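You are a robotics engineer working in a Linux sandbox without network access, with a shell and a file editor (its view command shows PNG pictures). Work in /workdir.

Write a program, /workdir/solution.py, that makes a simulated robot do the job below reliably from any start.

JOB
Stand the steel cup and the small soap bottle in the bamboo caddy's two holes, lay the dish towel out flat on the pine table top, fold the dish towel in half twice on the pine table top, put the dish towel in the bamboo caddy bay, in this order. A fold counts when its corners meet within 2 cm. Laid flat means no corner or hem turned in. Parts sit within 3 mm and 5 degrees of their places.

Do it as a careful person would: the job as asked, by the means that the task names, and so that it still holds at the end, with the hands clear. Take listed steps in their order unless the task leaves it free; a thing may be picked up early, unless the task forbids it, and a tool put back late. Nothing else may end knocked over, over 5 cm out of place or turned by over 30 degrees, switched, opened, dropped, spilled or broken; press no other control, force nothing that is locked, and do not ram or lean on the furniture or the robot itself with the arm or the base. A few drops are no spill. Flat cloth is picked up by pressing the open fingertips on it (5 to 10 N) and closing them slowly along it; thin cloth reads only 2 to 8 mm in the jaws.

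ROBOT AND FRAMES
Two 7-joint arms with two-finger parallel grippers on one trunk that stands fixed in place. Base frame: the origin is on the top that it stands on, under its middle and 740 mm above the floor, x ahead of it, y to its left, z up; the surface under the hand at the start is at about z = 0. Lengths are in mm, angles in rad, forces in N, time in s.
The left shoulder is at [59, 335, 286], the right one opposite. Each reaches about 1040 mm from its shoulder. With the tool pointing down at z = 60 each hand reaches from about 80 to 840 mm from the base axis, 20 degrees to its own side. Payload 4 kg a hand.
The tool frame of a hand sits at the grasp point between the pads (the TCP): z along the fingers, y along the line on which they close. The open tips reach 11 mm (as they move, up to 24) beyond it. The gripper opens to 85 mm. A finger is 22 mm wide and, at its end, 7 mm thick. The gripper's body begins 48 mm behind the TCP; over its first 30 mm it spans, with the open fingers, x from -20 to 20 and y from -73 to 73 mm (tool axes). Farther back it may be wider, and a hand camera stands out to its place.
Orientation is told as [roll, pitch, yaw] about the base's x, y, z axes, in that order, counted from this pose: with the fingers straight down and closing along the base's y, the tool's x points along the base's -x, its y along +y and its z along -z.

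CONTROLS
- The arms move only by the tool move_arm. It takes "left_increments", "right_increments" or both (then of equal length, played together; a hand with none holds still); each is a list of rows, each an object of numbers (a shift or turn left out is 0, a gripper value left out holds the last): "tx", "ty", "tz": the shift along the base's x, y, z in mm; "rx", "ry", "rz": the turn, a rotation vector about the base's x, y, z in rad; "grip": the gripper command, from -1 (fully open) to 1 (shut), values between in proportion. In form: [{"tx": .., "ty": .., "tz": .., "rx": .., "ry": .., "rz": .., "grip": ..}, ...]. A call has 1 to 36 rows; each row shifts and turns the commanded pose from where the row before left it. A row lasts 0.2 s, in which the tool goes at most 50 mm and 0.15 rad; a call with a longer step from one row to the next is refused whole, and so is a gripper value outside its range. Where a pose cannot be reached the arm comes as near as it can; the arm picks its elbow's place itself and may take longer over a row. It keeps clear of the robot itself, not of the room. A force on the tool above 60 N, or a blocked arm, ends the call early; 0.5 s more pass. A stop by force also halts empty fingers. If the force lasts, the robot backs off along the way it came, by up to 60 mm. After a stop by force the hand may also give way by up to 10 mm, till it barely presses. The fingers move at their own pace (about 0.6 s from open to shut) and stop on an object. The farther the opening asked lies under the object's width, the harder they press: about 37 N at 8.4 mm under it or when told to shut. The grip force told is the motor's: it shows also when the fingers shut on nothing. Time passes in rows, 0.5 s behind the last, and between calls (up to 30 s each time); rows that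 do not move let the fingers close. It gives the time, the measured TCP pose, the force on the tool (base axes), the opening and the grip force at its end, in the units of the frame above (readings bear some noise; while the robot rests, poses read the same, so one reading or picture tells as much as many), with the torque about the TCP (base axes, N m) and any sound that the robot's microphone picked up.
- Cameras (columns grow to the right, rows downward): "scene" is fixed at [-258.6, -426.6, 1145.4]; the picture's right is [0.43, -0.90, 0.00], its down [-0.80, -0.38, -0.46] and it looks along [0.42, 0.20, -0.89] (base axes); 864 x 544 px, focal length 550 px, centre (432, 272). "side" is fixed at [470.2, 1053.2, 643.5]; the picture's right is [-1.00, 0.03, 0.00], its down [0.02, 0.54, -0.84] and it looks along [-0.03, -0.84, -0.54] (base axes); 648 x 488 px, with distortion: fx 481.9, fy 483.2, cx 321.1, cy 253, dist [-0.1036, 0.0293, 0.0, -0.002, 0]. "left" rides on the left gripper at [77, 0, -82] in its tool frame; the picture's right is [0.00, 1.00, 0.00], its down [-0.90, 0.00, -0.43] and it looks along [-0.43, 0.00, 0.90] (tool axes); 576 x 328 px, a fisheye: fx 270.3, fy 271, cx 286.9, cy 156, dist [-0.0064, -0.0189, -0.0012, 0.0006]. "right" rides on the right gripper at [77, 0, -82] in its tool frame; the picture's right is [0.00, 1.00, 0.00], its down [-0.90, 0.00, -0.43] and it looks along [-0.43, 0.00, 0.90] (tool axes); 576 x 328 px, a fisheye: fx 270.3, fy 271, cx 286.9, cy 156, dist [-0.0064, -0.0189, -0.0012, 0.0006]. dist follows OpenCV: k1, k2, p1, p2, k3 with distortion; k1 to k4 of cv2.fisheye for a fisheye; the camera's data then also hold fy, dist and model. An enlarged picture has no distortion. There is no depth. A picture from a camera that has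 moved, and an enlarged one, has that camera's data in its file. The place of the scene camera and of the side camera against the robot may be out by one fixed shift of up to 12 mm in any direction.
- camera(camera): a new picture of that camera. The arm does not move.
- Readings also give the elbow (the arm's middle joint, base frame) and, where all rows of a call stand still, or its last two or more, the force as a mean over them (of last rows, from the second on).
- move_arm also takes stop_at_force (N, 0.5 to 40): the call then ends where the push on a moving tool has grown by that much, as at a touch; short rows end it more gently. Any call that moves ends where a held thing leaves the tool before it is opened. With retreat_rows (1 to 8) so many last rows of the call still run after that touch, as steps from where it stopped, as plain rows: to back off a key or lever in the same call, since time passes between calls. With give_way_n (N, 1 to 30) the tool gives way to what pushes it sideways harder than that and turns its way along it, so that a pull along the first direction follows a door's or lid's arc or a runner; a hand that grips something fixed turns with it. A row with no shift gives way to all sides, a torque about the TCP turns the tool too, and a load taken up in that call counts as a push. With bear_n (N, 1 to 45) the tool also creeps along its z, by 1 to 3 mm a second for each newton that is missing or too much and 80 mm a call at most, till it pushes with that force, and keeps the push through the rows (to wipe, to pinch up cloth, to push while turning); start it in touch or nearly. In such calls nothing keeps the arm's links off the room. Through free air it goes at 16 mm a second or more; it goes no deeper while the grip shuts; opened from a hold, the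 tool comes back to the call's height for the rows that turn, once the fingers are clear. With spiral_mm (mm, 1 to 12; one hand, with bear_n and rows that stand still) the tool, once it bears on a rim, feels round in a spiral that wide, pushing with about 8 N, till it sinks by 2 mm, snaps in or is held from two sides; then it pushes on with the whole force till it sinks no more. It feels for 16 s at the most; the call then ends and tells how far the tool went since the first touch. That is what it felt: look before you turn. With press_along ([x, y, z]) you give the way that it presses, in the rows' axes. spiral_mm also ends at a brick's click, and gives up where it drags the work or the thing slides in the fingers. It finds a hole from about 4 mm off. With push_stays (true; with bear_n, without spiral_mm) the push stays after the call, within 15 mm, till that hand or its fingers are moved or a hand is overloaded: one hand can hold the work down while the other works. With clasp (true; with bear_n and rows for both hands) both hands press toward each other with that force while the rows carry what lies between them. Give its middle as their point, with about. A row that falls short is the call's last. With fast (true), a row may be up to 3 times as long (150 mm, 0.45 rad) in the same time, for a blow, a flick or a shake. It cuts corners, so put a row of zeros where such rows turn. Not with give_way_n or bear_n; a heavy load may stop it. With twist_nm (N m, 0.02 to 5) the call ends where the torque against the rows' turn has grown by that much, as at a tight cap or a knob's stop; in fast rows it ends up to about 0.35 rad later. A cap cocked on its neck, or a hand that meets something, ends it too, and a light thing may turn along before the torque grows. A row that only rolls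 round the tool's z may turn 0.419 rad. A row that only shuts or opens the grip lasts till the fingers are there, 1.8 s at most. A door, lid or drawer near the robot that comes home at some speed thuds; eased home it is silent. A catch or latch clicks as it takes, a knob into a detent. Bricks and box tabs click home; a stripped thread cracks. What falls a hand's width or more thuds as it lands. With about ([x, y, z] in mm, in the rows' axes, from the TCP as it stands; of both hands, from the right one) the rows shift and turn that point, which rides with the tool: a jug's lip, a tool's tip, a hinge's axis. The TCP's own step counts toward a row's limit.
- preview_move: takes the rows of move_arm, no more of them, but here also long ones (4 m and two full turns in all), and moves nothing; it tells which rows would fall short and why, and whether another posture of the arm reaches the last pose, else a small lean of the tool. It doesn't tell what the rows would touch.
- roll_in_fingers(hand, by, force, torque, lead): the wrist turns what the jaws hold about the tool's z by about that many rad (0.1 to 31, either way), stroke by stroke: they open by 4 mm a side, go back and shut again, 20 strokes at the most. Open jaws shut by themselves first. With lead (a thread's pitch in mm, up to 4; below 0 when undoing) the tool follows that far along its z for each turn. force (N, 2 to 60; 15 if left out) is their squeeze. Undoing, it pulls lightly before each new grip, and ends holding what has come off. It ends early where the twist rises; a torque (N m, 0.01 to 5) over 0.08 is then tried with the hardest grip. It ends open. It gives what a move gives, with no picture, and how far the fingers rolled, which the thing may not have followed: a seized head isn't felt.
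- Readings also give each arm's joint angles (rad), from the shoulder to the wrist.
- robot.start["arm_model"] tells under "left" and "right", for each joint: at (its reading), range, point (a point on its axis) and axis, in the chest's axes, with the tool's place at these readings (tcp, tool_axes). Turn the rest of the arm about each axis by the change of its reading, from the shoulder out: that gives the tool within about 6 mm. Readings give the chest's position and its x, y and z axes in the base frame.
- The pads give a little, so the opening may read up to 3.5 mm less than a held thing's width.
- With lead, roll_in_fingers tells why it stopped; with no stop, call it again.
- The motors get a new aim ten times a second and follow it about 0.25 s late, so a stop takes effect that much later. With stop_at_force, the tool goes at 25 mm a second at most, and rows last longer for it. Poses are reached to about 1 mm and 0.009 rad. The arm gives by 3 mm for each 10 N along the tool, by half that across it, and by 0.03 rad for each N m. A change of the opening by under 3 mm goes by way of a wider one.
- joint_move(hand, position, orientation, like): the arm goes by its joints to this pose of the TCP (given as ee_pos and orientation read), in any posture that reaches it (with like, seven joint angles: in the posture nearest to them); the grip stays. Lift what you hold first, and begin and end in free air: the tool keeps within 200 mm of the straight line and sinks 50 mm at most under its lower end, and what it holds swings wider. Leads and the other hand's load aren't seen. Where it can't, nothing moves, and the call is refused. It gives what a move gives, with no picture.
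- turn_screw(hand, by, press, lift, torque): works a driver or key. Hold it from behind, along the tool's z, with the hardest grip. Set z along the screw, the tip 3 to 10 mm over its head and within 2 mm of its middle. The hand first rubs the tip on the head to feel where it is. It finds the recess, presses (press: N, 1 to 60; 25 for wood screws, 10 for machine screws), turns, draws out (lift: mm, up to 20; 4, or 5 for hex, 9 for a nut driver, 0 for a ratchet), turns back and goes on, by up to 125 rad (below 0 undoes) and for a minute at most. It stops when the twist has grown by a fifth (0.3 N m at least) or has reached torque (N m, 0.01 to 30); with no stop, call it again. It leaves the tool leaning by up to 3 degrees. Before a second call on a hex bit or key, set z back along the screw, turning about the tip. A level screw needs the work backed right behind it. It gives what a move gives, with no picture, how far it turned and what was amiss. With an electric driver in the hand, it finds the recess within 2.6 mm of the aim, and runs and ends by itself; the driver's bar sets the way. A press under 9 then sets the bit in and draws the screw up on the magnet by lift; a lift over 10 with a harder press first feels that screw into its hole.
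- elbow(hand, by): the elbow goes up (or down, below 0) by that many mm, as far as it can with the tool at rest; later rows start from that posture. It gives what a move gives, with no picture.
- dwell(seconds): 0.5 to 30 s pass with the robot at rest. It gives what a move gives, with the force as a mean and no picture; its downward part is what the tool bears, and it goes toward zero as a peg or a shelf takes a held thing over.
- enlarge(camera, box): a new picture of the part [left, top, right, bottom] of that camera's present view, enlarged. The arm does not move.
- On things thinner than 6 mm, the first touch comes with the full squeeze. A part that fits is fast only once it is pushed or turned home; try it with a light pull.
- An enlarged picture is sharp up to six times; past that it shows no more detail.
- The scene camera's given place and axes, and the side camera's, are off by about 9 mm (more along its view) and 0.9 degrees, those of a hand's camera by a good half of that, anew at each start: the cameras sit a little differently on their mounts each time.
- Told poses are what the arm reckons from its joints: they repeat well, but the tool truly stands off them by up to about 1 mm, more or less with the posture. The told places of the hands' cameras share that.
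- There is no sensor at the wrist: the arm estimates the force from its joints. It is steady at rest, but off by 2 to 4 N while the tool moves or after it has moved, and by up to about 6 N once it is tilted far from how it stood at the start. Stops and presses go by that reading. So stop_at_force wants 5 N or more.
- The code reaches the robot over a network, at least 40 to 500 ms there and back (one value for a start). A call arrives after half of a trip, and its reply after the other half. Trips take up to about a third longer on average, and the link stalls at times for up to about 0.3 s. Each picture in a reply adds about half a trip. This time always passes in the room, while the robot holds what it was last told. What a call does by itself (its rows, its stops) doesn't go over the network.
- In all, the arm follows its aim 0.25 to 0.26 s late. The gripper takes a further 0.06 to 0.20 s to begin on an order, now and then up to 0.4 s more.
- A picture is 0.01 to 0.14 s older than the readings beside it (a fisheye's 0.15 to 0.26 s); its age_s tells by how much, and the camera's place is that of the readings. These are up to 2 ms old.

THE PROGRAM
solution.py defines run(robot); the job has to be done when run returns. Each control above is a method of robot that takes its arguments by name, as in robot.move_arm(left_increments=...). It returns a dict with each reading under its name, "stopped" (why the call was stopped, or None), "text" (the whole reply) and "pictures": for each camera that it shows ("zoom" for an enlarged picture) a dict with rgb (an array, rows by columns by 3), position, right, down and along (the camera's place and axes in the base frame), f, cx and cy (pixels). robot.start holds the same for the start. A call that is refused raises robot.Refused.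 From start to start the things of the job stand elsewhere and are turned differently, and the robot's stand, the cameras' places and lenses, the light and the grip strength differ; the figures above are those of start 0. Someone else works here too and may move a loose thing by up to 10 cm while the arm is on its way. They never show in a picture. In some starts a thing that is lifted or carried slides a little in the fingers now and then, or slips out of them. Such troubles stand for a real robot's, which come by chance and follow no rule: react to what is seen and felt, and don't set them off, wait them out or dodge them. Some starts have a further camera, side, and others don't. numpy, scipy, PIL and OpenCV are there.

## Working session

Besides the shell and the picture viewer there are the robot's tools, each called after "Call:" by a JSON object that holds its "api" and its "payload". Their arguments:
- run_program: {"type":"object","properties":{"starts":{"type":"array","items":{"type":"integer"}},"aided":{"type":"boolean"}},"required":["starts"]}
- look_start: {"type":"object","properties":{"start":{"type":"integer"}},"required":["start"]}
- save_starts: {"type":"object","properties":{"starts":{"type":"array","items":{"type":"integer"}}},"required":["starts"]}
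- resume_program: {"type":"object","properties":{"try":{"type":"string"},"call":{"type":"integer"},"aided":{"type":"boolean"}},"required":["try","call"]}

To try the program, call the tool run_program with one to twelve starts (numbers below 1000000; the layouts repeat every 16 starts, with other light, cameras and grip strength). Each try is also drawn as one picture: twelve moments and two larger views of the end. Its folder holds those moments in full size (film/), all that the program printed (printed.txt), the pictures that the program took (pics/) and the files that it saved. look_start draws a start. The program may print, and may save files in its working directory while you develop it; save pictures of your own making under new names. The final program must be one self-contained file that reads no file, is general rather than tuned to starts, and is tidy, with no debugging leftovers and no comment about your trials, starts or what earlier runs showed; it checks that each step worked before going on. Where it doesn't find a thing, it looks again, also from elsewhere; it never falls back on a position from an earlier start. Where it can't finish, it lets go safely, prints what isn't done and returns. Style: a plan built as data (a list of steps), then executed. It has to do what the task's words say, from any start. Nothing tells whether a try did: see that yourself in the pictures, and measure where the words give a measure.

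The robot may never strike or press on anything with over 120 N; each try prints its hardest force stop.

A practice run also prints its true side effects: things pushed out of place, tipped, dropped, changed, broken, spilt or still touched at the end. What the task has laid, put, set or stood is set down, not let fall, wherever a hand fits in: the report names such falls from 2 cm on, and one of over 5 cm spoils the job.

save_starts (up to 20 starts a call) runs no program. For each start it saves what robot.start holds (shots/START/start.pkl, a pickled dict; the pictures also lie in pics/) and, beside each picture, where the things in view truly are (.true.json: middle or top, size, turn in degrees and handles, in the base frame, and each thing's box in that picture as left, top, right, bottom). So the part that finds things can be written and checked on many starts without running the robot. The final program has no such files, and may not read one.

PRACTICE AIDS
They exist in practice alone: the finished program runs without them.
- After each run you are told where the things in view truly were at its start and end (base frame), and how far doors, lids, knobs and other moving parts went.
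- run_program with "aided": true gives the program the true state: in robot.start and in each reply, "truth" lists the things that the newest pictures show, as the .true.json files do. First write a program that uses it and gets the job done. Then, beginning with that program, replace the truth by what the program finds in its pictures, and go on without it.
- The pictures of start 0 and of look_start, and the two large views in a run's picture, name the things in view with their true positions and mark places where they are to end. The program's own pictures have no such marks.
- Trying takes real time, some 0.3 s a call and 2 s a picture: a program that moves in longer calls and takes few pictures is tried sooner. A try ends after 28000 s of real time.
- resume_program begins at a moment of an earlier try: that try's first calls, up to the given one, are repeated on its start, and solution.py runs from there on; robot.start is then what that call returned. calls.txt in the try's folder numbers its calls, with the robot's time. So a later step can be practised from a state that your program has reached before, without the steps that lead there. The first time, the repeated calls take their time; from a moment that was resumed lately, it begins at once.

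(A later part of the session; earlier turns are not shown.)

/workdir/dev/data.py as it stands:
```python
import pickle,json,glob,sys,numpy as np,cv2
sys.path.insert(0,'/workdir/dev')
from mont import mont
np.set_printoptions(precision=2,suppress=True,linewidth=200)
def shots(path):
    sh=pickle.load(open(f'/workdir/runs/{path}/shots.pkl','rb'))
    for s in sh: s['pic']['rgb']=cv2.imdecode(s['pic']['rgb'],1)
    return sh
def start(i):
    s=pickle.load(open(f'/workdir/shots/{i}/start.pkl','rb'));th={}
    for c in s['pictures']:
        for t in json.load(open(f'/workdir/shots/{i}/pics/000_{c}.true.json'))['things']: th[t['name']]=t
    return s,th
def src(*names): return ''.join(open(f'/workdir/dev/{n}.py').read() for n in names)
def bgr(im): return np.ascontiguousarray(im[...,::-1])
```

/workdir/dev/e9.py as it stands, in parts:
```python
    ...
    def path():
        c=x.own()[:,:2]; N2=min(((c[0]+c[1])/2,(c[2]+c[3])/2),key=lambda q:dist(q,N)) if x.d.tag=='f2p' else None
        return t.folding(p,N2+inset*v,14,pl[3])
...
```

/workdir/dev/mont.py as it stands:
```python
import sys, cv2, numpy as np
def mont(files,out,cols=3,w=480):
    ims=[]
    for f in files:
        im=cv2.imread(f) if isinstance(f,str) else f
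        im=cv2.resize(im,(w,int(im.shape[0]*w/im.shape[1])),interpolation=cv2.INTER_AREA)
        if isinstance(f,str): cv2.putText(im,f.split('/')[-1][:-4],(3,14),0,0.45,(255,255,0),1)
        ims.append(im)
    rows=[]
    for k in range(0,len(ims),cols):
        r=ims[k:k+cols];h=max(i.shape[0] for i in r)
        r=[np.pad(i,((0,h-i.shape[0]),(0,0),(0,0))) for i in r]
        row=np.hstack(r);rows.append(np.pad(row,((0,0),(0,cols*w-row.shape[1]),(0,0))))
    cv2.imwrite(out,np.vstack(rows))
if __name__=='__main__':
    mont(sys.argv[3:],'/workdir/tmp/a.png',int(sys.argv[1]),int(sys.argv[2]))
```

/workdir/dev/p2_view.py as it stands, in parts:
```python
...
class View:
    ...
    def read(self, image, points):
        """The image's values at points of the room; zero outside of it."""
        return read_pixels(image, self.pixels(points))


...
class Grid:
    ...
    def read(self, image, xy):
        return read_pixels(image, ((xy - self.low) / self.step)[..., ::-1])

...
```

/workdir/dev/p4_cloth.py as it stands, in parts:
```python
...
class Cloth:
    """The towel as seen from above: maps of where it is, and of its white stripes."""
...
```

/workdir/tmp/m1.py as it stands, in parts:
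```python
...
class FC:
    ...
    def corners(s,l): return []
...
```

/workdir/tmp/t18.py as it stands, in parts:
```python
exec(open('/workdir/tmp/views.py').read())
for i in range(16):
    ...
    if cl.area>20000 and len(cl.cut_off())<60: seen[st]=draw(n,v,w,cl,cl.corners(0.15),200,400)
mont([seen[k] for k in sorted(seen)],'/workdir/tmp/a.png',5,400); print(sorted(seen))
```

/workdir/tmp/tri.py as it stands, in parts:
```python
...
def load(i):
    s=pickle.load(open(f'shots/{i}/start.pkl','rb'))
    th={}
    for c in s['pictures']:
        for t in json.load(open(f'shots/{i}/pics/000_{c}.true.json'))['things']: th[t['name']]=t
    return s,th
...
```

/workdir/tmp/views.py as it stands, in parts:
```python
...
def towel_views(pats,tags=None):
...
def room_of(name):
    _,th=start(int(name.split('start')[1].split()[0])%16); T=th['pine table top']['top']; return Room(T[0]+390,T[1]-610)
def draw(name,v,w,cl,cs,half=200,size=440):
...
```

Call:
{"api": "run_program", "payload": {"starts": [0,1,2,5,6,8,12,13,14,15], "aided": true}}

```text
start 0: the program ran to its end; ended at 221 s after 88 calls; force stops 0; side effects: none; picture: runs/010_start0/film.png
truly, at the start (base frame, mm): steel brush cup middle [531.0, -520.0, 43.0], turned -88.0 degrees; small soap bottle middle [174.0, -535.0, 59.0], turned -99.0 degrees; dish towel middle [457.0, 392.0, 24.0], its own corners [[326.0, 427.0, 3.0], [436.0, 393.0, 2.0], [599.0, 332.0, 15.0], [430.0, 287.0, 1.0]], 24% lying open; pine table top top [348.0, -25.0, 0.0], turned -90.0 degrees; bamboo caddy bay top [444.0, -345.0, 6.0], turned -90.0 degrees; bamboo caddy middle [408.0, -345.0, 20.0], turned -90.0 degrees
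truly, at the end (base frame, mm): steel brush cup middle [531.0, -520.0, 43.0], turned -88.0 degrees; small soap bottle middle [174.0, -535.0, 59.0], turned -99.0 degrees; dish towel middle [413.0, -349.0, 23.0], its own corners [[351.0, -273.0, 27.0], [368.0, -440.0, 7.0], [423.0, -279.0, 30.0], [338.0, -284.0, 7.0]], 26% lying open; pine table top top [348.0, -25.0, 0.0], turned -90.0 degrees; bamboo caddy bay top [444.0, -345.0, 6.0], turned -90.0 degrees; bamboo caddy middle [408.0, -345.0, 20.0], turned -90.0 degrees
var 1 70
s0 14 326 427 3|436 393 2|599 332 15|430 287 1 o 0.24 top 73 s 115 175 175 174
pull 0.25 [r 0.25 2.0] s1 55 248 151 1|498 285 1|696 -68 6|449 -194 1 o 0.97 top 16 s 284 405 277 399
calls 23
[l 0 2.0] [r -0.5 2.0] f1p 96 263 161 1|502 282 1|689 -62 7|470 -188 1 o 0.93 top 18 s 268 392 253 406
f1 head [(np.float64(-1.1), 0.6), (np.float64(2.0), 0.6)]
f1v 101 265 161 1|341 179 60|517 -153 32|470 -188 1 o 0.51 top 60 s 98 377 66 405
f1 124 257 155 1|261 151 4|467 -192 15|456 -198 1 o 0.51 top 32 s 6 400 19 405
calls 51
[r 0 7.2] f2p 152 258 176 1|262 175 7|459 -176 12|450 -182 1 o 0.49 top 31 s 7 403 15 406
f2 right 0.5 0.6 [320. 188.]
f2m 156 352 20 127|357 21 136|459 -176 12|450 -182 1 o 0.3 top 153 s 10 254 15 257
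f2 173 457 -179 12|464 -185 10|455 -185 9|450 -187 1 o 0.27 top 22 s 9 9 10 15
calls 70
[r 0 2.0] sp 195 446 -167 11|461 -178 11|451 -178 8|446 -180 1 o 0.25 top 24 s 19 10 9 16
sh 200 473 -126 54|546 -87 1|527 -101 1|474 -117 23 o 0.1 top 257 s 98 24 60 32
se 219 351 -273 27|368 -440 7|423 -279 30|338 -284 7 o 0.26 top 66 s 169 172 88 26
bay [ 444. -345.]

start 1: the program ran to its end; ended at 240 s after 101 calls; force stops 0; side effects: none; picture: runs/010_start1/film.png
truly, at the start (base frame, mm): steel brush cup middle [255.0, -636.0, 43.0], turned -173.0 degrees; small soap bottle middle [391.0, -652.0, 59.0], turned 114.0 degrees; dish towel middle [516.0, 309.0, 19.0], its own corners [[417.0, 399.0, 6.0], [515.0, 321.0, 1.0], [626.0, 209.0, 2.0], [508.0, 268.0, 6.0]], 24% lying open; pine table top top [348.0, -125.0, 0.0], turned -90.0 degrees; bamboo caddy bay top [444.0, -445.0, 6.0], turned -90.0 degrees; bamboo caddy middle [408.0, -445.0, 20.0], turned -90.0 degrees
truly, at the end (base frame, mm): steel brush cup middle [255.0, -636.0, 43.0], turned -173.0 degrees; small soap bottle middle [391.0, -652.0, 59.0], turned 114.0 degrees; dish towel middle [406.0, 10.0, 7.0], its own corners [[376.0, 158.0, 1.0], [327.0, 181.0, 9.0], [537.0, -156.0, 1.0], [349.0, -204.0, 14.0]], 61% lying open; pine table top top [348.0, -125.0, 0.0], turned -90.0 degrees; bamboo caddy bay top [444.0, -445.0, 6.0], turned -90.0 degrees; bamboo caddy middle [408.0, -445.0, 20.0], turned -90.0 degrees
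var 0 70
s0 9 417 399 6|515 321 1|626 209 2|508 268 6 o 0.24 top 62 s 125 158 132 160
pull 0.25 [r 0.3 6.8] s1 56 523 188 20|563 134 1|471 -222 1|417 0 1 o 0.44 top 43 s 70 368 228 217
pull 0.47 [l 0 5.3] s2 87 496 392 17|561 340 1|538 -16 8|366 122 1 o 0.57 top 27 s 85 357 221 300
tips [[([533, -14], 21, 0.49), ([614, 348], 21, 0.84)], [([350, 74], 0, 0.0), ([482, 421], 34, 0.41)]]
[l 0 5.5] [r 0 2.4] taut 383 hang 130 670 252 121|710 196 278|661 -198 316|682 -142 36 o 0.19 top 319 s 171 399 286 403
s3 145 528 254 3|398 195 2|335 -201 17|614 -150 1 o 0.82 top 19 s 143 401 284 413
tips [[([610, -151], 34, 0.93), ([528, 253], 34, 0.87)], [([338, -202], 0, 0.0), ([326, 204], 0, 0.0)]]
[l 0 2.0] [r 0 6.8] trouble 178.2 stopped in row 2 (right hand): the held thing left the tool; the commanded pose is now the measured one
s4 191 374 168 12|417 203 5|392 -187 35|635 -106 3 o 0.6 top 36 s 56 392 258 379
tips [[([633, -106], 34, 0.75), ([425, 225], 34, 0.35)], [([392, -200], 0, 0.0), ([355, 222], 34, 0.18)]]
[l 0 2.9] [r 0 2.0] taut 383 hang 224 609 167 221|661 186 314|597 -119 60|675 -204 310 o 0.29 top 323 s 108 402 275 387
s5 239 376 158 1|327 181 9|537 -156 1|349 -204 14 o 0.61 top 40 s 55 397 194 363

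start 2: the program ran to its end; ended at 204 s after 71 calls; force stops 0; side effects: dish towel is still touched; picture: runs/010_start2/film.png
truly, at the start (base frame, mm): steel brush cup middle [405.0, -625.0, 43.0], turned -160.0 degrees; small soap bottle middle [73.0, -646.0, 59.0], turned 32.0 degrees; dish towel middle [489.0, 345.0, 28.0], its own corners [[371.0, 369.0, 2.0], [468.0, 346.0, 1.0], [609.0, 317.0, 2.0], [500.0, 234.0, 1.0]], 20% lying open; pine table top top [348.0, -125.0, 0.0], turned -90.0 degrees; bamboo caddy bay top [444.0, -445.0, 6.0], turned -90.0 degrees; bamboo caddy middle [408.0, -445.0, 20.0], turned -90.0 degrees
truly, at the end (base frame, mm): steel brush cup middle [405.0, -625.0, 43.0], turned -160.0 degrees; small soap bottle middle [73.0, -646.0, 59.0], turned 32.0 degrees; dish towel middle [470.0, 18.0, 3.0], its own corners [[591.0, 208.0, 1.0], [358.0, 224.0, 14.0], [315.0, -184.0, 3.0], [601.0, -173.0, 16.0]], 91% lying open; pine table top top [348.0, -125.0, 0.0], turned -90.0 degrees; bamboo caddy bay top [444.0, -445.0, 6.0], turned -90.0 degrees; bamboo caddy middle [408.0, -445.0, 20.0], turned -90.0 degrees
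var 0 45
s0 16 371 369 2|468 346 1|609 317 2|500 234 1 o 0.2 top 83 s 100 144 137 187
pull 0.2 [r 0.25 0.0] trouble 34.1 the right hand's pinch caught nothing
s1 43 372 370 2|469 345 1|614 323 2|500 234 3 o 0.2 top 81 s 100 147 145 187
pull 0.2 [r 0.25 4.9] s2 84 366 172 4|501 264 1|705 -92 5|463 -217 1 o 0.84 top 23 s 163 410 272 401
tips [[([703, -91], 21, 0.8), ([501, 268], 21, 0.94)], [([468, -214], 0, 0.0), ([315, 162], 21, 0.85)]]
[l 0 2.0] [r 0.5 3.2] taut 383 hang 146 686 213 48|671 203 310|669 -205 310|650 -195 43 o 0.12 top 315 s 263 408 268 410
s3 168 600 209 6|322 203 18|307 -198 6|585 -202 16 o 0.97 top 18 s 278 401 278 411
calls 59
[l 0 2.3] TROUBLE the towel has moved

start 5: the program ran to its end; ended at 162 s after 70 calls; force stops 0; side effects: dish towel is still touched; picture: runs/010_start5/film.png
truly, at the start (base frame, mm): steel brush cup middle [511.0, -624.0, 43.0], turned -83.0 degrees; small soap bottle middle [326.0, -639.0, 59.0], turned 171.0 degrees; dish towel middle [491.0, 305.0, 20.0], its own corners [[368.0, 355.0, 2.0], [486.0, 304.0, 1.0], [605.0, 238.0, 3.0], [468.0, 216.0, 1.0]], 22% lying open; pine table top top [348.0, -125.0, 0.0], turned -90.0 degrees; bamboo caddy bay top [444.0, -445.0, 6.0], turned -90.0 degrees; bamboo caddy middle [408.0, -445.0, 20.0], turned -90.0 degrees
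truly, at the end (base frame, mm): steel brush cup middle [511.0, -624.0, 43.0], turned -83.0 degrees; small soap bottle middle [326.0, -639.0, 59.0], turned 171.0 degrees; dish towel middle [476.0, 18.0, 2.0], its own corners [[616.0, 198.0, 1.0], [368.0, 220.0, 10.0], [313.0, -177.0, 14.0], [596.0, -187.0, 14.0]], 94% lying open; pine table top top [348.0, -125.0, 0.0], turned -90.0 degrees; bamboo caddy bay top [444.0, -445.0, 6.0], turned -90.0 degrees; bamboo caddy middle [408.0, -445.0, 20.0], turned -90.0 degrees
var 2 45
s0 9 368 355 2|486 304 1|605 238 3|468 216 1 o 0.22 top 67 s 129 136 139 171
pull 0.24 [r 0 2.4] s1 42 366 172 3|497 246 1|588 -88 1|463 -219 1 o 0.74 top 36 s 150 346 181 403
tips [[([615, -120], 0, 0.0), ([514, 252], 21, 0.49)], [([472, -226], 0, 0.0), ([314, 160], 21, 0.84)]]
[l 0 7.7] [r 0 6.5] taut 380 hang 85 690 205 290|662 209 97|680 -185 52|674 -191 308 o 0.14 top 321 s 195 397 256 397
s2 100 377 201 3|541 207 1|594 -187 3|333 -196 1 o 0.82 top 27 s 164 398 261 399
tips [[([595, -190], 21, 0.84), ([558, 208], 21, 0.49)], [([334, -200], 34, 0.54), ([324, 199], 21, 0.71)]]
[l 0 6.7] [r 0 1.7] taut 379 hang 133 665 212 29|669 205 311|681 -197 302|670 -189 42 o 0.09 top 318 s 282 402 260 401
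s3 148 619 202 1|336 205 10|306 -191 15|582 -204 14 o 0.99 top 17 s 283 397 276 408
calls 64
[l 0 0.7] TROUBLE the left hand's pinch caught nothing

start 6: the program ran to its end; ended at 243 s after 98 calls; force stops 0; side effects: none; picture: runs/010_start6/film.png
truly, at the start (base frame, mm): steel brush cup middle [312.0, -553.0, 43.0], turned 96.0 degrees; small soap bottle middle [421.0, -520.0, 59.0], turned 16.0 degrees; dish towel middle [428.0, 367.0, 25.0], its own corners [[299.0, 347.0, 6.0], [418.0, 357.0, 1.0], [559.0, 350.0, 2.0], [409.0, 278.0, 1.0]], 23% lying open; pine table top top [348.0, -25.0, 0.0], turned -90.0 degrees; bamboo caddy bay top [444.0, -345.0, 6.0], turned -90.0 degrees; bamboo caddy middle [408.0, -345.0, 20.0], turned -90.0 degrees
truly, at the end (base frame, mm): steel brush cup middle [312.0, -553.0, 43.0], turned 96.0 degrees; small soap bottle middle [421.0, -520.0, 59.0], turned 16.0 degrees; dish towel middle [492.0, 176.0, 3.0], its own corners [[450.0, 419.0, 4.0], [579.0, 314.0, 1.0], [547.0, -67.0, 12.0], [298.0, 57.0, 5.0]], 90% lying open; pine table top top [348.0, -25.0, 0.0], turned -90.0 degrees; bamboo caddy bay top [444.0, -345.0, 6.0], turned -90.0 degrees; bamboo caddy middle [408.0, -345.0, 20.0], turned -90.0 degrees
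var 2 70
s0 4 299 347 6|418 357 1|559 350 2|409 278 1 o 0.23 top 82 s 120 141 166 130
pull 0.23 [r 0.25 4.1] s1 57 274 157 1|477 273 1|666 -18 3|459 -201 1 o 0.82 top 42 s 234 347 276 403
tips [[([663, -18], 21, 0.85), ([476, 277], 21, 0.91)], [([468, -203], 0, 0.0), ([276, 162], 34, 0.89)]]
[l 0 2.0] [r 0 2.0] taut 382 hang 101 675 230 47|667 220 311|670 -189 312|656 -171 44 o 0.12 top 317 s 264 409 269 401
s2 118 595 220 1|360 220 3|347 -176 23|575 -184 13 o 0.88 top 23 s 235 397 228 405
tips [[([574, -192], 0, 0.0), ([593, 219], 34, 0.8)], [([327, -178], 0, 0.0), ([342, 218], 0, 0.0)]]
[l 0 0.0] trouble 142.0 the left hand's pinch caught nothing
s3 149 604 218 1|373 226 3|352 -177 21|575 -184 13 o 0.87 top 21 s 231 404 223 403
tips [[([578, -190], 0, 0.0), ([602, 217], 34, 0.83)], [([327, -176], 0, 0.0), ([352, 226], 0, 0.0)]]
[l 0 1.5] [r 0 2.4] trouble 192.8 stopped in row 8 (left hand): the held thing left the tool; the commanded pose is now the measured one
s4 211 537 -13 1|634 11 7|558 -204 18|381 -125 23 o 0.34 top 54 s 100 228 194 193
pull 0.37 [l 0 2.4] s5 242 450 419 4|579 314 1|547 -67 12|298 57 5 o 0.9 top 20 s 166 382 278 393

start 8: the program ran to its end; ended at 252 s after 102 calls; force stops 0; side effects: none; picture: runs/010_start8/film.png
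truly, at the start (base frame, mm): steel brush cup middle [456.0, -514.0, 43.0], turned 96.0 degrees; small soap bottle middle [241.0, -541.0, 59.0], turned -60.0 degrees; dish towel middle [453.0, 336.0, 19.0], its own corners [[319.0, 374.0, 3.0], [437.0, 335.0, 2.0], [588.0, 300.0, 2.0], [407.0, 240.0, 2.0]], 26% lying open; pine table top top [348.0, -25.0, 0.0], turned -90.0 degrees; bamboo caddy bay top [444.0, -345.0, 6.0], turned -90.0 degrees; bamboo caddy middle [408.0, -345.0, 20.0], turned -90.0 degrees
truly, at the end (base frame, mm): steel brush cup middle [456.0, -514.0, 43.0], turned 96.0 degrees; small soap bottle middle [241.0, -541.0, 59.0], turned -60.0 degrees; dish towel middle [443.0, 29.0, 3.0], its own corners [[349.0, 249.0, 22.0], [579.0, 194.0, 1.0], [544.0, -195.0, 1.0], [389.0, -137.0, 26.0]], 80% lying open; pine table top top [348.0, -25.0, 0.0], turned -90.0 degrees; bamboo caddy bay top [444.0, -345.0, 6.0], turned -90.0 degrees; bamboo caddy middle [408.0, -345.0, 20.0], turned -90.0 degrees
var 0 45
s0 9 319 374 3|437 335 2|588 300 2|407 240 2 o 0.26 top 66 s 124 155 191 160
pull 0.27 [r 0 2.7] s1 52 329 178 4|445 291 1|652 24 5|476 -157 1 o 0.79 top 42 s 162 338 252 366
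tips [[([651, 20], 21, 0.86), ([441, 286], 21, 0.89)], [([454, -189], 34, 0.4), ([275, 155], 21, 0.65)]]
[l 0 2.4] [r 0 1.7] trouble 95.3 stopped in row 11 (right hand): the held thing left the tool; the commanded pose is now the measured one
s2 121 597 247 4|374 168 17|705 32 1|670 -30 1 o 0.42 top 56 s 237 358 71 286
pull 0.45 [r 0 5.1] s3 164 658 163 1|386 172 22|572 -150 1|529 -180 1 o 0.57 top 43 s 273 372 52 366
tips [[([520, -220], 0, 0.0), ([652, 161], 34, 0.92)], [([446, -197], 34, 0.32), ([382, 172], 0, 0.0)]]
[l 0 2.0] [r 0 2.0] taut 381 hang 201 703 206 314|653 197 61|656 -195 112|715 -147 293 o 0.16 top 326 s 258 395 196 354
s4 218 386 200 9|567 187 1|529 -210 1|377 -147 26 o 0.78 top 34 s 182 399 166 348
tips [[([529, -214], 21, 0.84), ([581, 182], 21, 0.48)], [([331, -182], 34, 0.62), ([342, 204], 0, 0.0)]]
[l 0 2.4] trouble 242.5 the towel has moved
s5 251 349 249 22|579 194 1|544 -195 1|389 -137 26 o 0.8 top 26 s 237 391 167 388

start 12: the program ran to its end; ended at 79 s after 32 calls; force stops 0; side effects: none; picture: runs/010_start12/film.png
truly, at the start (base frame, mm): steel brush cup middle [400.0, -443.0, 43.0], turned -71.0 degrees; small soap bottle middle [196.0, -406.0, 59.0], turned 54.0 degrees; dish towel middle [541.0, 448.0, 26.0], its own corners [[407.0, 469.0, 5.0], [528.0, 453.0, 1.0], [681.0, 418.0, 2.0], [549.0, 363.0, 1.0]], 21% lying open; pine table top top [348.0, 75.0, 0.0], turned -90.0 degrees; bamboo caddy bay top [444.0, -245.0, 6.0], turned -90.0 degrees; bamboo caddy middle [408.0, -245.0, 20.0], turned -90.0 degrees
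truly, at the end (base frame, mm): steel brush cup middle [400.0, -443.0, 43.0], turned -71.0 degrees; small soap bottle middle [196.0, -406.0, 59.0], turned 54.0 degrees; dish towel middle [502.0, 157.0, 1.0], its own corners [[277.0, 261.0, 1.0], [521.0, 401.0, 1.0], [728.0, 58.0, 7.0], [483.0, -98.0, 1.0]], 98% lying open; pine table top top [348.0, 75.0, 0.0], turned -90.0 degrees; bamboo caddy bay top [444.0, -245.0, 6.0], turned -90.0 degrees; bamboo caddy middle [408.0, -245.0, 20.0], turned -90.0 degrees
var 1 70
s0 16 407 469 5|528 453 1|681 418 2|549 363 1 o 0.21 top 86 s 122 157 143 177
pull 0.21 [r 0.55 0.4] trouble 34.1 the right hand's pinch caught nothing
s1 42 407 469 5|528 453 1|682 418 1|550 359 1 o 0.21 top 85 s 122 158 145 180
pull 0.22 [r 0.55 0.8] s2 75 277 261 1|521 401 1|728 58 7|483 -98 1 o 0.98 top 11 s 281 401 291 414
calls 31
TROUBLE fold1 no plan

start 13: the program ran to its end; ended at 292 s after 124 calls; force stops 0; side effects: none; picture: runs/010_start13/film.png
truly, at the start (base frame, mm): steel brush cup middle [180.0, -670.0, 43.0], turned 61.0 degrees; small soap bottle middle [11.0, -613.0, 59.0], turned 10.0 degrees; dish towel middle [433.0, 198.0, 19.0], its own corners [[332.0, 275.0, 1.0], [429.0, 205.0, 1.0], [572.0, 125.0, 1.0], [436.0, 136.0, 1.0]], 25% lying open; pine table top top [298.0, -175.0, 0.0], turned -90.0 degrees; bamboo caddy bay top [394.0, -495.0, 6.0], turned -90.0 degrees; bamboo caddy middle [358.0, -495.0, 20.0], turned -90.0 degrees
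truly, at the end (base frame, mm): steel brush cup middle [180.0, -670.0, 43.0], turned 61.0 degrees; small soap bottle middle [11.0, -613.0, 59.0], turned 10.0 degrees; dish towel middle [508.0, 241.0, 10.0], its own corners [[633.0, 387.0, 1.0], [484.0, 412.0, 12.0], [573.0, 183.0, 26.0], [341.0, 139.0, 5.0]], 40% lying open; pine table top top [298.0, -175.0, 0.0], turned -90.0 degrees; bamboo caddy bay top [394.0, -495.0, 6.0], turned -90.0 degrees; bamboo caddy middle [358.0, -495.0, 20.0], turned -90.0 degrees
var 1 70
s0 16 332 275 1|429 205 1|572 125 1|436 136 1 o 0.25 top 59 s 120 164 136 174
pull 0.26 [r 0 7.9] s1 58 310 157 1|432 188 1|631 -154 3|428 -143 2 o 0.68 top 36 s 126 396 203 322
tips [[([629, -155], 21, 0.86), ([436, 204], 0, 0.0)], [([435, -220], 0, 0.0), ([308, 154], 34, 0.57)]]
[l 0 3.1] [r 0.25 7.2] trouble 110.1 stopped in row 2 (right hand): the held thing left the tool; the commanded pose is now the measured one
s2 128 309 155 1|400 188 9|643 -127 1|430 -143 2 o 0.67 top 33 s 97 398 214 322
tips [[([641, -126], 21, 0.94), ([406, 200], 34, 0.44)], [([456, -221], 0, 0.0), ([306, 152], 34, 0.65)]]
[l 0 13.9] [r -0.25 2.4] taut 381 hang 170 635 222 73|619 205 313|629 -205 308|648 -176 53 o 0.13 top 327 s 241 410 257 399
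s3 193 571 224 2|340 205 3|357 -205 4|596 -190 5 o 0.87 top 17 s 232 410 239 415
tips [[([596, -194], 34, 0.87), ([568, 223], 34, 0.89)], [([340, -208], 0, 0.0), ([318, 204], 0, 0.0)]]
[l 0 1.2] [r 0 2.4] trouble 240.6 stopped in row 7 (left hand): the held thing left the tool; the commanded pose is now the measured one
s4 256 680 65 1|540 101 3|527 -140 42|408 -151 8 o 0.38 top 54 s 145 244 124 347
pull 0.41 [l 0 8.4] s5 291 633 387 1|484 412 12|573 183 26|341 139 5 o 0.4 top 43 s 151 246 237 383

start 14: the program ran to its end; ended at 289 s after 111 calls; force stops 0; side effects: none; picture: runs/010_start14/film.png
truly, at the start (base frame, mm): steel brush cup middle [190.0, -455.0, 43.0], turned -100.0 degrees; small soap bottle middle [418.0, -464.0, 59.0], turned -103.0 degrees; dish towel middle [415.0, 440.0, 26.0], its own corners [[283.0, 442.0, 3.0], [406.0, 467.0, 1.0], [548.0, 437.0, 4.0], [418.0, 376.0, 4.0]], 20% lying open; pine table top top [348.0, 25.0, 0.0], turned -90.0 degrees; bamboo caddy bay top [444.0, -295.0, 6.0], turned -90.0 degrees; bamboo caddy middle [408.0, -295.0, 20.0], turned -90.0 degrees
truly, at the end (base frame, mm): steel brush cup middle [190.0, -455.0, 43.0], turned -100.0 degrees; small soap bottle middle [418.0, -464.0, 59.0], turned -103.0 degrees; dish towel middle [449.0, 67.0, 2.0], its own corners [[398.0, 268.0, 3.0], [572.0, 276.0, 1.0], [585.0, -133.0, 2.0], [341.0, -108.0, 14.0]], 82% lying open; pine table top top [348.0, 25.0, 0.0], turned -90.0 degrees; bamboo caddy bay top [444.0, -295.0, 6.0], turned -90.0 degrees; bamboo caddy middle [408.0, -295.0, 20.0], turned -90.0 degrees
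var 1 70
s0 7 283 442 3|406 467 1|548 437 4|418 376 4 o 0.2 top 77 s 126 145 144 150
pull 0.2 [r 0.25 2.0] s1 50 324 223 5|449 307 1|692 0 4|455 -143 1 o 0.83 top 24 s 151 392 277 389
tips [[([688, -1], 21, 0.83), ([464, 318], 0, 0.0)], [([451, -143], 34, 0.6), ([272, 199], 21, 0.68)]]
[l 0 2.4] [r 0 4.4] taut 380 hang 105 673 266 330|664 276 102|687 -116 51|672 -133 309 o 0.11 top 331 s 228 396 259 400
s2 122 377 263 4|538 273 1|600 -115 4|322 -115 1 o 0.84 top 27 s 161 393 278 382
tips [[([594, -112], 21, 0.83), ([554, 274], 0, 0.0)], [([323, -131], 21, 0.75), ([324, 274], 21, 0.62)]]
[l 0 2.4] [r 0 2.0] taut 382 hang 165 693 279 299|659 255 101|673 -141 93|676 -112 296 o 0.17 top 328 s 202 396 205 391
s3 183 359 262 3|505 269 1|593 -125 4|326 -116 6 o 0.82 top 26 s 146 404 267 379
tips [[([587, -124], 21, 0.8), ([516, 285], 0, 0.0)], [([334, -142], 0, 0.0), ([303, 259], 21, 0.85)]]
[l 0 2.0] [r 0 2.0] taut 380 hang 222 706 260 297|660 261 100|660 -145 68|666 -113 311 o 0.14 top 324 s 202 407 245 375
s4 240 380 260 3|559 272 1|584 -143 4|331 -116 15 o 0.83 top 18 s 179 416 255 379
tips [[([578, -140], 21, 0.83), ([557, 274], 21, 0.94)], [([327, -148], 0, 0.0), ([326, 263], 21, 0.39)]]
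[l 0 3.2] [r 0 0.0] trouble 275.8 the right hand's pinch caught nothing
s5 288 398 268 3|572 276 1|585 -133 2|341 -108 14 o 0.82 top 18 s 174 409 246 380

start 15: the program ran to its end; ended at 190 s after 89 calls; force stops 0; side effects: none; picture: runs/010_start15/film.png
truly, at the start (base frame, mm): steel brush cup middle [182.0, -513.0, 43.0], turned 127.0 degrees; small soap bottle middle [444.0, -543.0, 59.0], turned 71.0 degrees; dish towel middle [414.0, 397.0, 24.0], its own corners [[281.0, 395.0, 4.0], [380.0, 393.0, 1.0], [564.0, 409.0, 1.0], [423.0, 323.0, 1.0]], 21% lying open; pine table top top [348.0, -25.0, 0.0], turned -90.0 degrees; bamboo caddy bay top [444.0, -345.0, 6.0], turned -90.0 degrees; bamboo caddy middle [408.0, -345.0, 20.0], turned -90.0 degrees
truly, at the end (base frame, mm): steel brush cup middle [182.0, -513.0, 43.0], turned 127.0 degrees; small soap bottle middle [444.0, -543.0, 59.0], turned 71.0 degrees; dish towel middle [401.0, -291.0, 27.0], its own corners [[355.0, -256.0, 26.0], [445.0, -239.0, 17.0], [442.0, -151.0, 4.0], [370.0, -223.0, 3.0]], 27% lying open; pine table top top [348.0, -25.0, 0.0], turned -90.0 degrees; bamboo caddy bay top [444.0, -345.0, 6.0], turned -90.0 degrees; bamboo caddy middle [408.0, -345.0, 20.0], turned -90.0 degrees
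var 0 70
s0 15 281 395 4|380 393 1|564 409 1|423 323 1 o 0.21 top 75 s 99 185 165 159
pull 0.22 [r 0.25 8.9] s1 58 233 138 1|467 290 1|698 -45 5|469 -181 1 o 0.98 top 11 s 279 407 266 397
calls 26
[l 0 2.9] [r -0.5 1.9] f1p 98 238 151 1|464 284 1|682 -37 6|476 -184 1 o 0.95 top 15 s 262 388 253 411
f1 head [(np.float64(-1.0), 0), (np.float64(2.1), 0)]
f1v 102 233 146 1|289 179 30|516 -142 28|475 -182 1 o 0.52 top 45 s 71 393 63 408
f1 123 229 146 1|244 156 14|487 -167 11|478 -179 1 o 0.52 top 18 s 22 404 18 409
calls 57
[r 0 2.4] f2p 143 218 163 1|237 175 12|472 -156 9|466 -166 1 o 0.51 top 18 s 25 406 14 412
f2 right 0.6 0 [292. 193.]
f2m 147 341 5 19|346 20 146|472 -156 9|466 -166 1 o 0.35 top 154 s 128 256 14 213
f2 160 382 -62 5|461 -132 30|471 -157 11|466 -166 1 o 0.29 top 45 s 108 33 14 134
calls 76
[r 0 4.1] sp 181 375 -48 5|458 -122 29|465 -146 11|460 -156 1 o 0.28 top 43 s 114 31 15 137
sh 186 459 -85 78|564 -78 5|554 -58 11|439 -69 1 o 0.11 top 249 s 128 23 116 81
TROUBLE stopped in row 14 (right hand): the held thing left the tool; the commanded pose is now the measured one
```

```bash
cd /workdir; cat > tmp/tv2.py <<'E'
exec(open('/workdir/tmp/views.py').read())
# usage: tv2.py cols size half run:tag,tag ...   (first picture of each tag; tag may be an index)
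cols,size,half=map(int,sys.argv[1:4]); ims=[]
for a in sys.argv[4:]:
    r,tags=a.split(':'); r=r.replace('.','_start'); sh=shots(r); vs={int(n.split()[1]):(n,v,w) for n,v,w in towel_views([r])}
    for tag in tags.split(','):
        k=int(tag) if tag.isdigit() else next((k for k,s in enumerate(sh) if s['tag']==tag),None)
        if k is None: continue
        if k not in vs or sh[k]['tag'] in('f1v','f2v'):
            im=cv2.resize(bgr(sh[k]['pic']['rgb']),(size,size)); cv2.putText(im,f'{r} {k} {tag}',(4,16),0,.5,(255,255,0),1); ims.append(im); continue
        n,v,w=vs[k]; cl=Cloth([v],room_of(n))
        if cl.area>500: ims.append(draw(n+' '+sh[k]['tag'],v,w,cl,cl.corners(0.2),half,size))
mont(ims,'/workdir/tmp/a.png',cols,size); print(len(ims))
E
python3 tmp/tv2.py 5 390 260 010.2:s2,hang,s3 010.5:s1,hang,s2,s3 010.6:s1,hang,s2 010.14:s1,hang,s2,s3,s4 010.13:s1,s3 010.1:s1,s2,s3
```

```text
20
```

View /workdir/tmp/a.png

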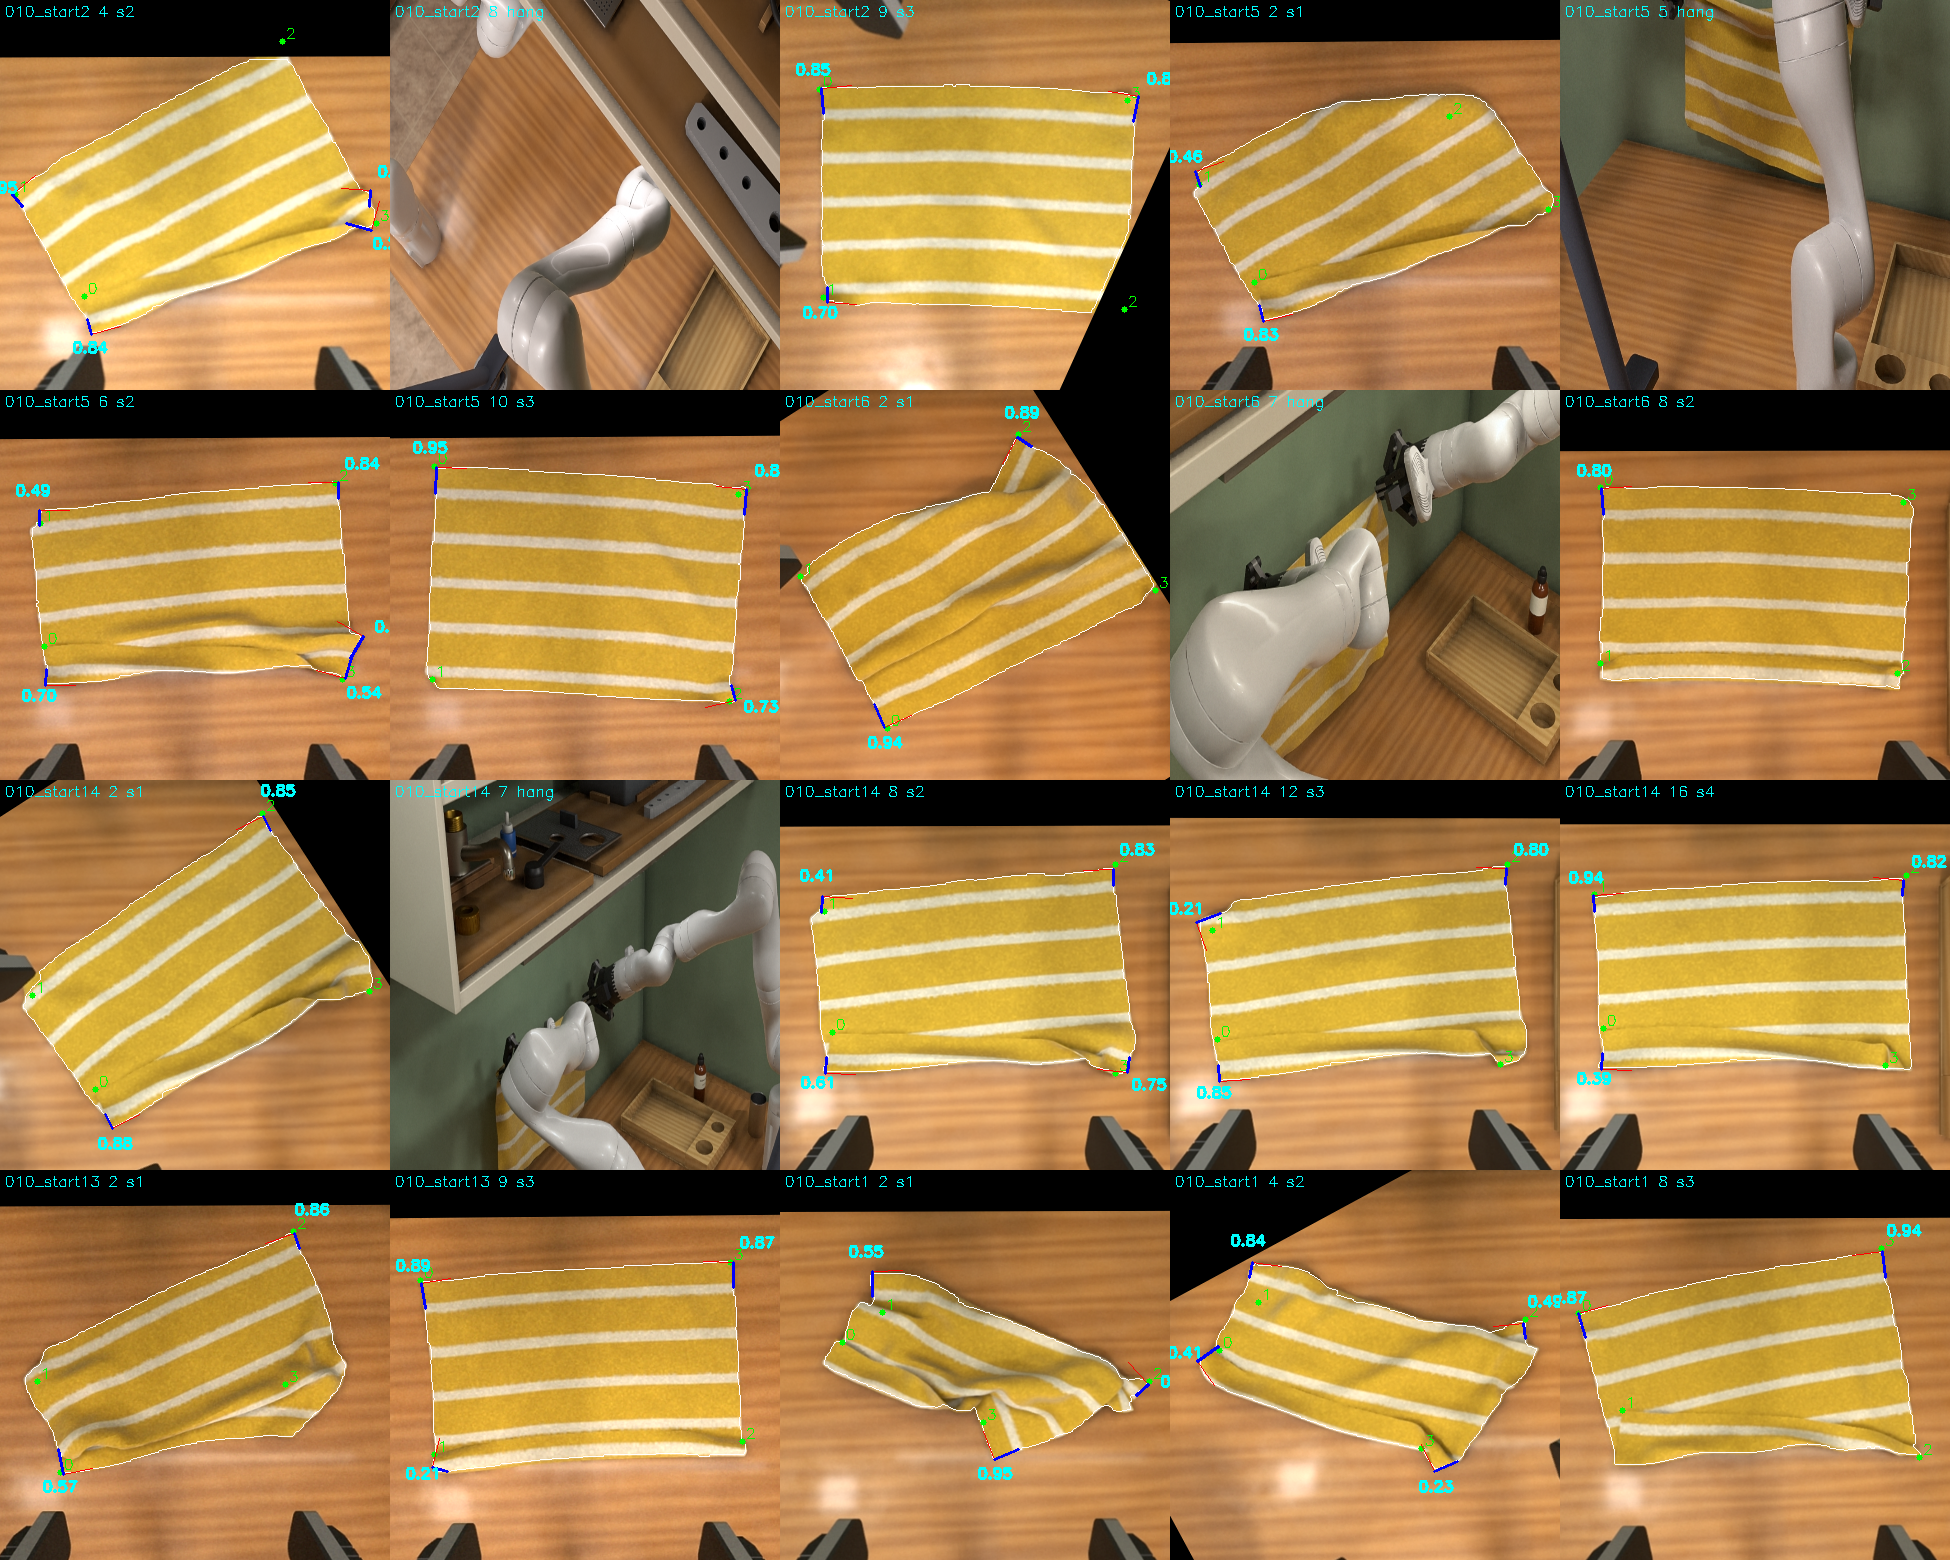

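```bash
cd /workdir; python3 - <<'E'
import sys; sys.path.insert(0,'/workdir/dev')
from data import *
for st in (0,15): print([(k,s['tag'],s['cam'][0]) for k,s in enumerate(shots(f'010_start{st}'))])
for st in (1,13,8,6,5,12,2,14):
    L=pickle.load(open(f'runs/010_start{st}/log.pkl','rb'))
    for k,l in enumerate(L):
        s=l['state']
        if 'bear_n' in l['kw']:
            h='left' if 'left_increments' in l['kw'] else 'right'; p=L[k-1]['state']
            if not 1.9<s[h+'_finger_gap']<6.5: print(st,k,h,'touch z',p[h+'_ee_pos'][2],'F',p[h+'_wrist_force'][2],'end z',s[h+'_ee_pos'][2],'F',s[h+'_wrist_force'][2],'gap',s[h+'_finger_gap'],s[h+'_finger_force'],np.round(s[h+'_orientation'],2))
        if 'left the tool' in (s.get('stopped') or ''): print(st,k,'   slip',s['stopped'][11:30],s['left_finger_gap'],s['right_finger_gap'],s['left_ee_pos'],s['right_ee_pos'])
E
python3 tmp/tv2.py 5 390 250 010.0:s1,f1v,f1,f2,se 010.15:s1,f1v,f1,f2v,f2
```

```text
[(0, 's0', 'l'), (1, 'w0', 'r'), (2, 's1', 'l'), (3, 's1', 'l'), (4, 'f1t', 'l'), (5, 'f1t', 'r'), (6, 'f1p', 's'), (7, 'f1v', 'l'), (8, 'f1v', 'r'), (9, 'f1', 'l'), (10, 'f2t', 'r'), (11, 'f2p', 's'), (12, 'f2m', 's'), (13, 'f2v', 'r'), (14, 'f2', 'l'), (15, 'st', 'r'), (16, 'sp', 's'), (17, 'sh', 's'), (18, 'se', 'r')]
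[(0, 's0', 'l'), (1, 'w0', 'r'), (2, 's1', 'l'), (3, 's1', 'l'), (4, 's1', 'l'), (5, 'f1t', 'l'), (6, 'f1t', 'r'), (7, 'f1p', 's'), (8, 'f1v', 'l'), (9, 'f1v', 'r'), (10, 'f1', 'l'), (11, 'f2t', 'r'), (12, 'f2p', 's'), (13, 'f2m', 's'), (14, 'f2v', 'r'), (15, 'f2', 'l'), (16, 'st', 'r'), (17, 'sp', 's'), (18, 'sh', 's')]
1 13 right touch z 26.6 F 0.9 end z 28.3 F 7.1 gap 6.8 5.9 [-0.01  0.3   2.85]
1 69 right touch z 23.4 F 1.0 end z 25.8 F 6.8 gap 6.8 4.1 [-0.01 -0.    1.7 ]
1 70    slip row 2 (right hand): 2.0 0.0 [522.7, 236.6, 68.7] [596.8, -138.7, 64.6]
13 16 right touch z 23.5 F 2.5 end z 25.5 F 6.7 gap 7.9 4.7 [-0.01  0.   -3.09]
13 40 right touch z 25.0 F 1.8 end z 26.4 F 6.5 gap 7.2 2.2 [-0.01  0.25  1.91]
13 41    slip row 2 (right hand): 2.9 0.0 [437.1, 179.0, 69.2] [612.2, -139.3, 65.4]
13 59 left touch z 23.3 F 0.3 end z 25.5 F 7.6 gap 13.9 21.4 [0.   0.   2.38]
13 88 left touch z 23.3 F 1.6 end z 25.6 F 6.7 gap 1.2 19.2 [ 0.   -0.   -1.43]
13 99    slip row 7 (left hand):  0.0 2.4 [589.9, 182.7, 240.7] [598.3, -173.2, 237.1]
13 117 left touch z 23.7 F 0.8 end z 25.9 F 7.1 gap 8.4 7.1 [ 0.01  0.01 -2.97]
8 34 right touch z 24.2 F 1.6 end z 26.2 F 7.8 gap 1.7 34.5 [ 0.   -0.01 -0.44]
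8 36    slip row 11 (right hand) 2.4 0.0 [647.1, 163.0, 315.4] [649.4, -123.3, 318.2]
6 56 left touch z 24.1 F -1.8 end z 25.8 F 8.1 gap 0.0 28.3 [ 0.   -0.   -1.49]
6 67 left touch z 23.9 F 1.1 end z 26.0 F 6.3 gap 1.5 35.2 [ 0.01 -0.01 -1.56]
6 75    slip row 8 (left hand):  0.0 2.4 [650.5, 189.5, 318.5] [651.1, -153.1, 320.0]
5 27 left touch z 24.7 F 1.7 end z 26.9 F 7.3 gap 7.7 6.7 [ 0.   -0.01 -1.3 ]
5 32 right touch z 23.5 F 1.9 end z 25.7 F 7.3 gap 6.5 3.7 [-0.    0.    2.09]
5 48 left touch z 23.8 F 1.9 end z 25.9 F 6.7 gap 6.7 3.9 [-0.   -0.   -1.58]
5 53 right touch z 23.4 F 2.9 end z 25.6 F 7.0 gap 1.7 29.9 [ 0.   -0.    1.56]
5 69 left touch z 23.8 F 0.5 end z 26.0 F 6.5 gap 0.7 30.1 [ 0.01 -0.   -1.58]
12 10 right touch z 24.4 F 0.8 end z 26.4 F 7.1 gap 0.4 34.0 [-0.    0.56 -1.9 ]
12 20 right touch z 24.4 F 1.7 end z 26.3 F 6.4 gap 0.8 33.6 [ 0.    0.56 -1.91]
2 11 right touch z 26.3 F 1.4 end z 27.3 F 7.6 gap 0.0 18.1 [ 0.    0.26 -1.22]
14 28    slip row 8 (left hand):  2.4 85.2 [290.0, 192.2, 26.7] [459.7, -242.4, 179.1]
14 103 right touch z 23.4 F -0.4 end z 25.3 F 6.9 gap 0.0 35.9 [-0.    0.    1.49]
10
```

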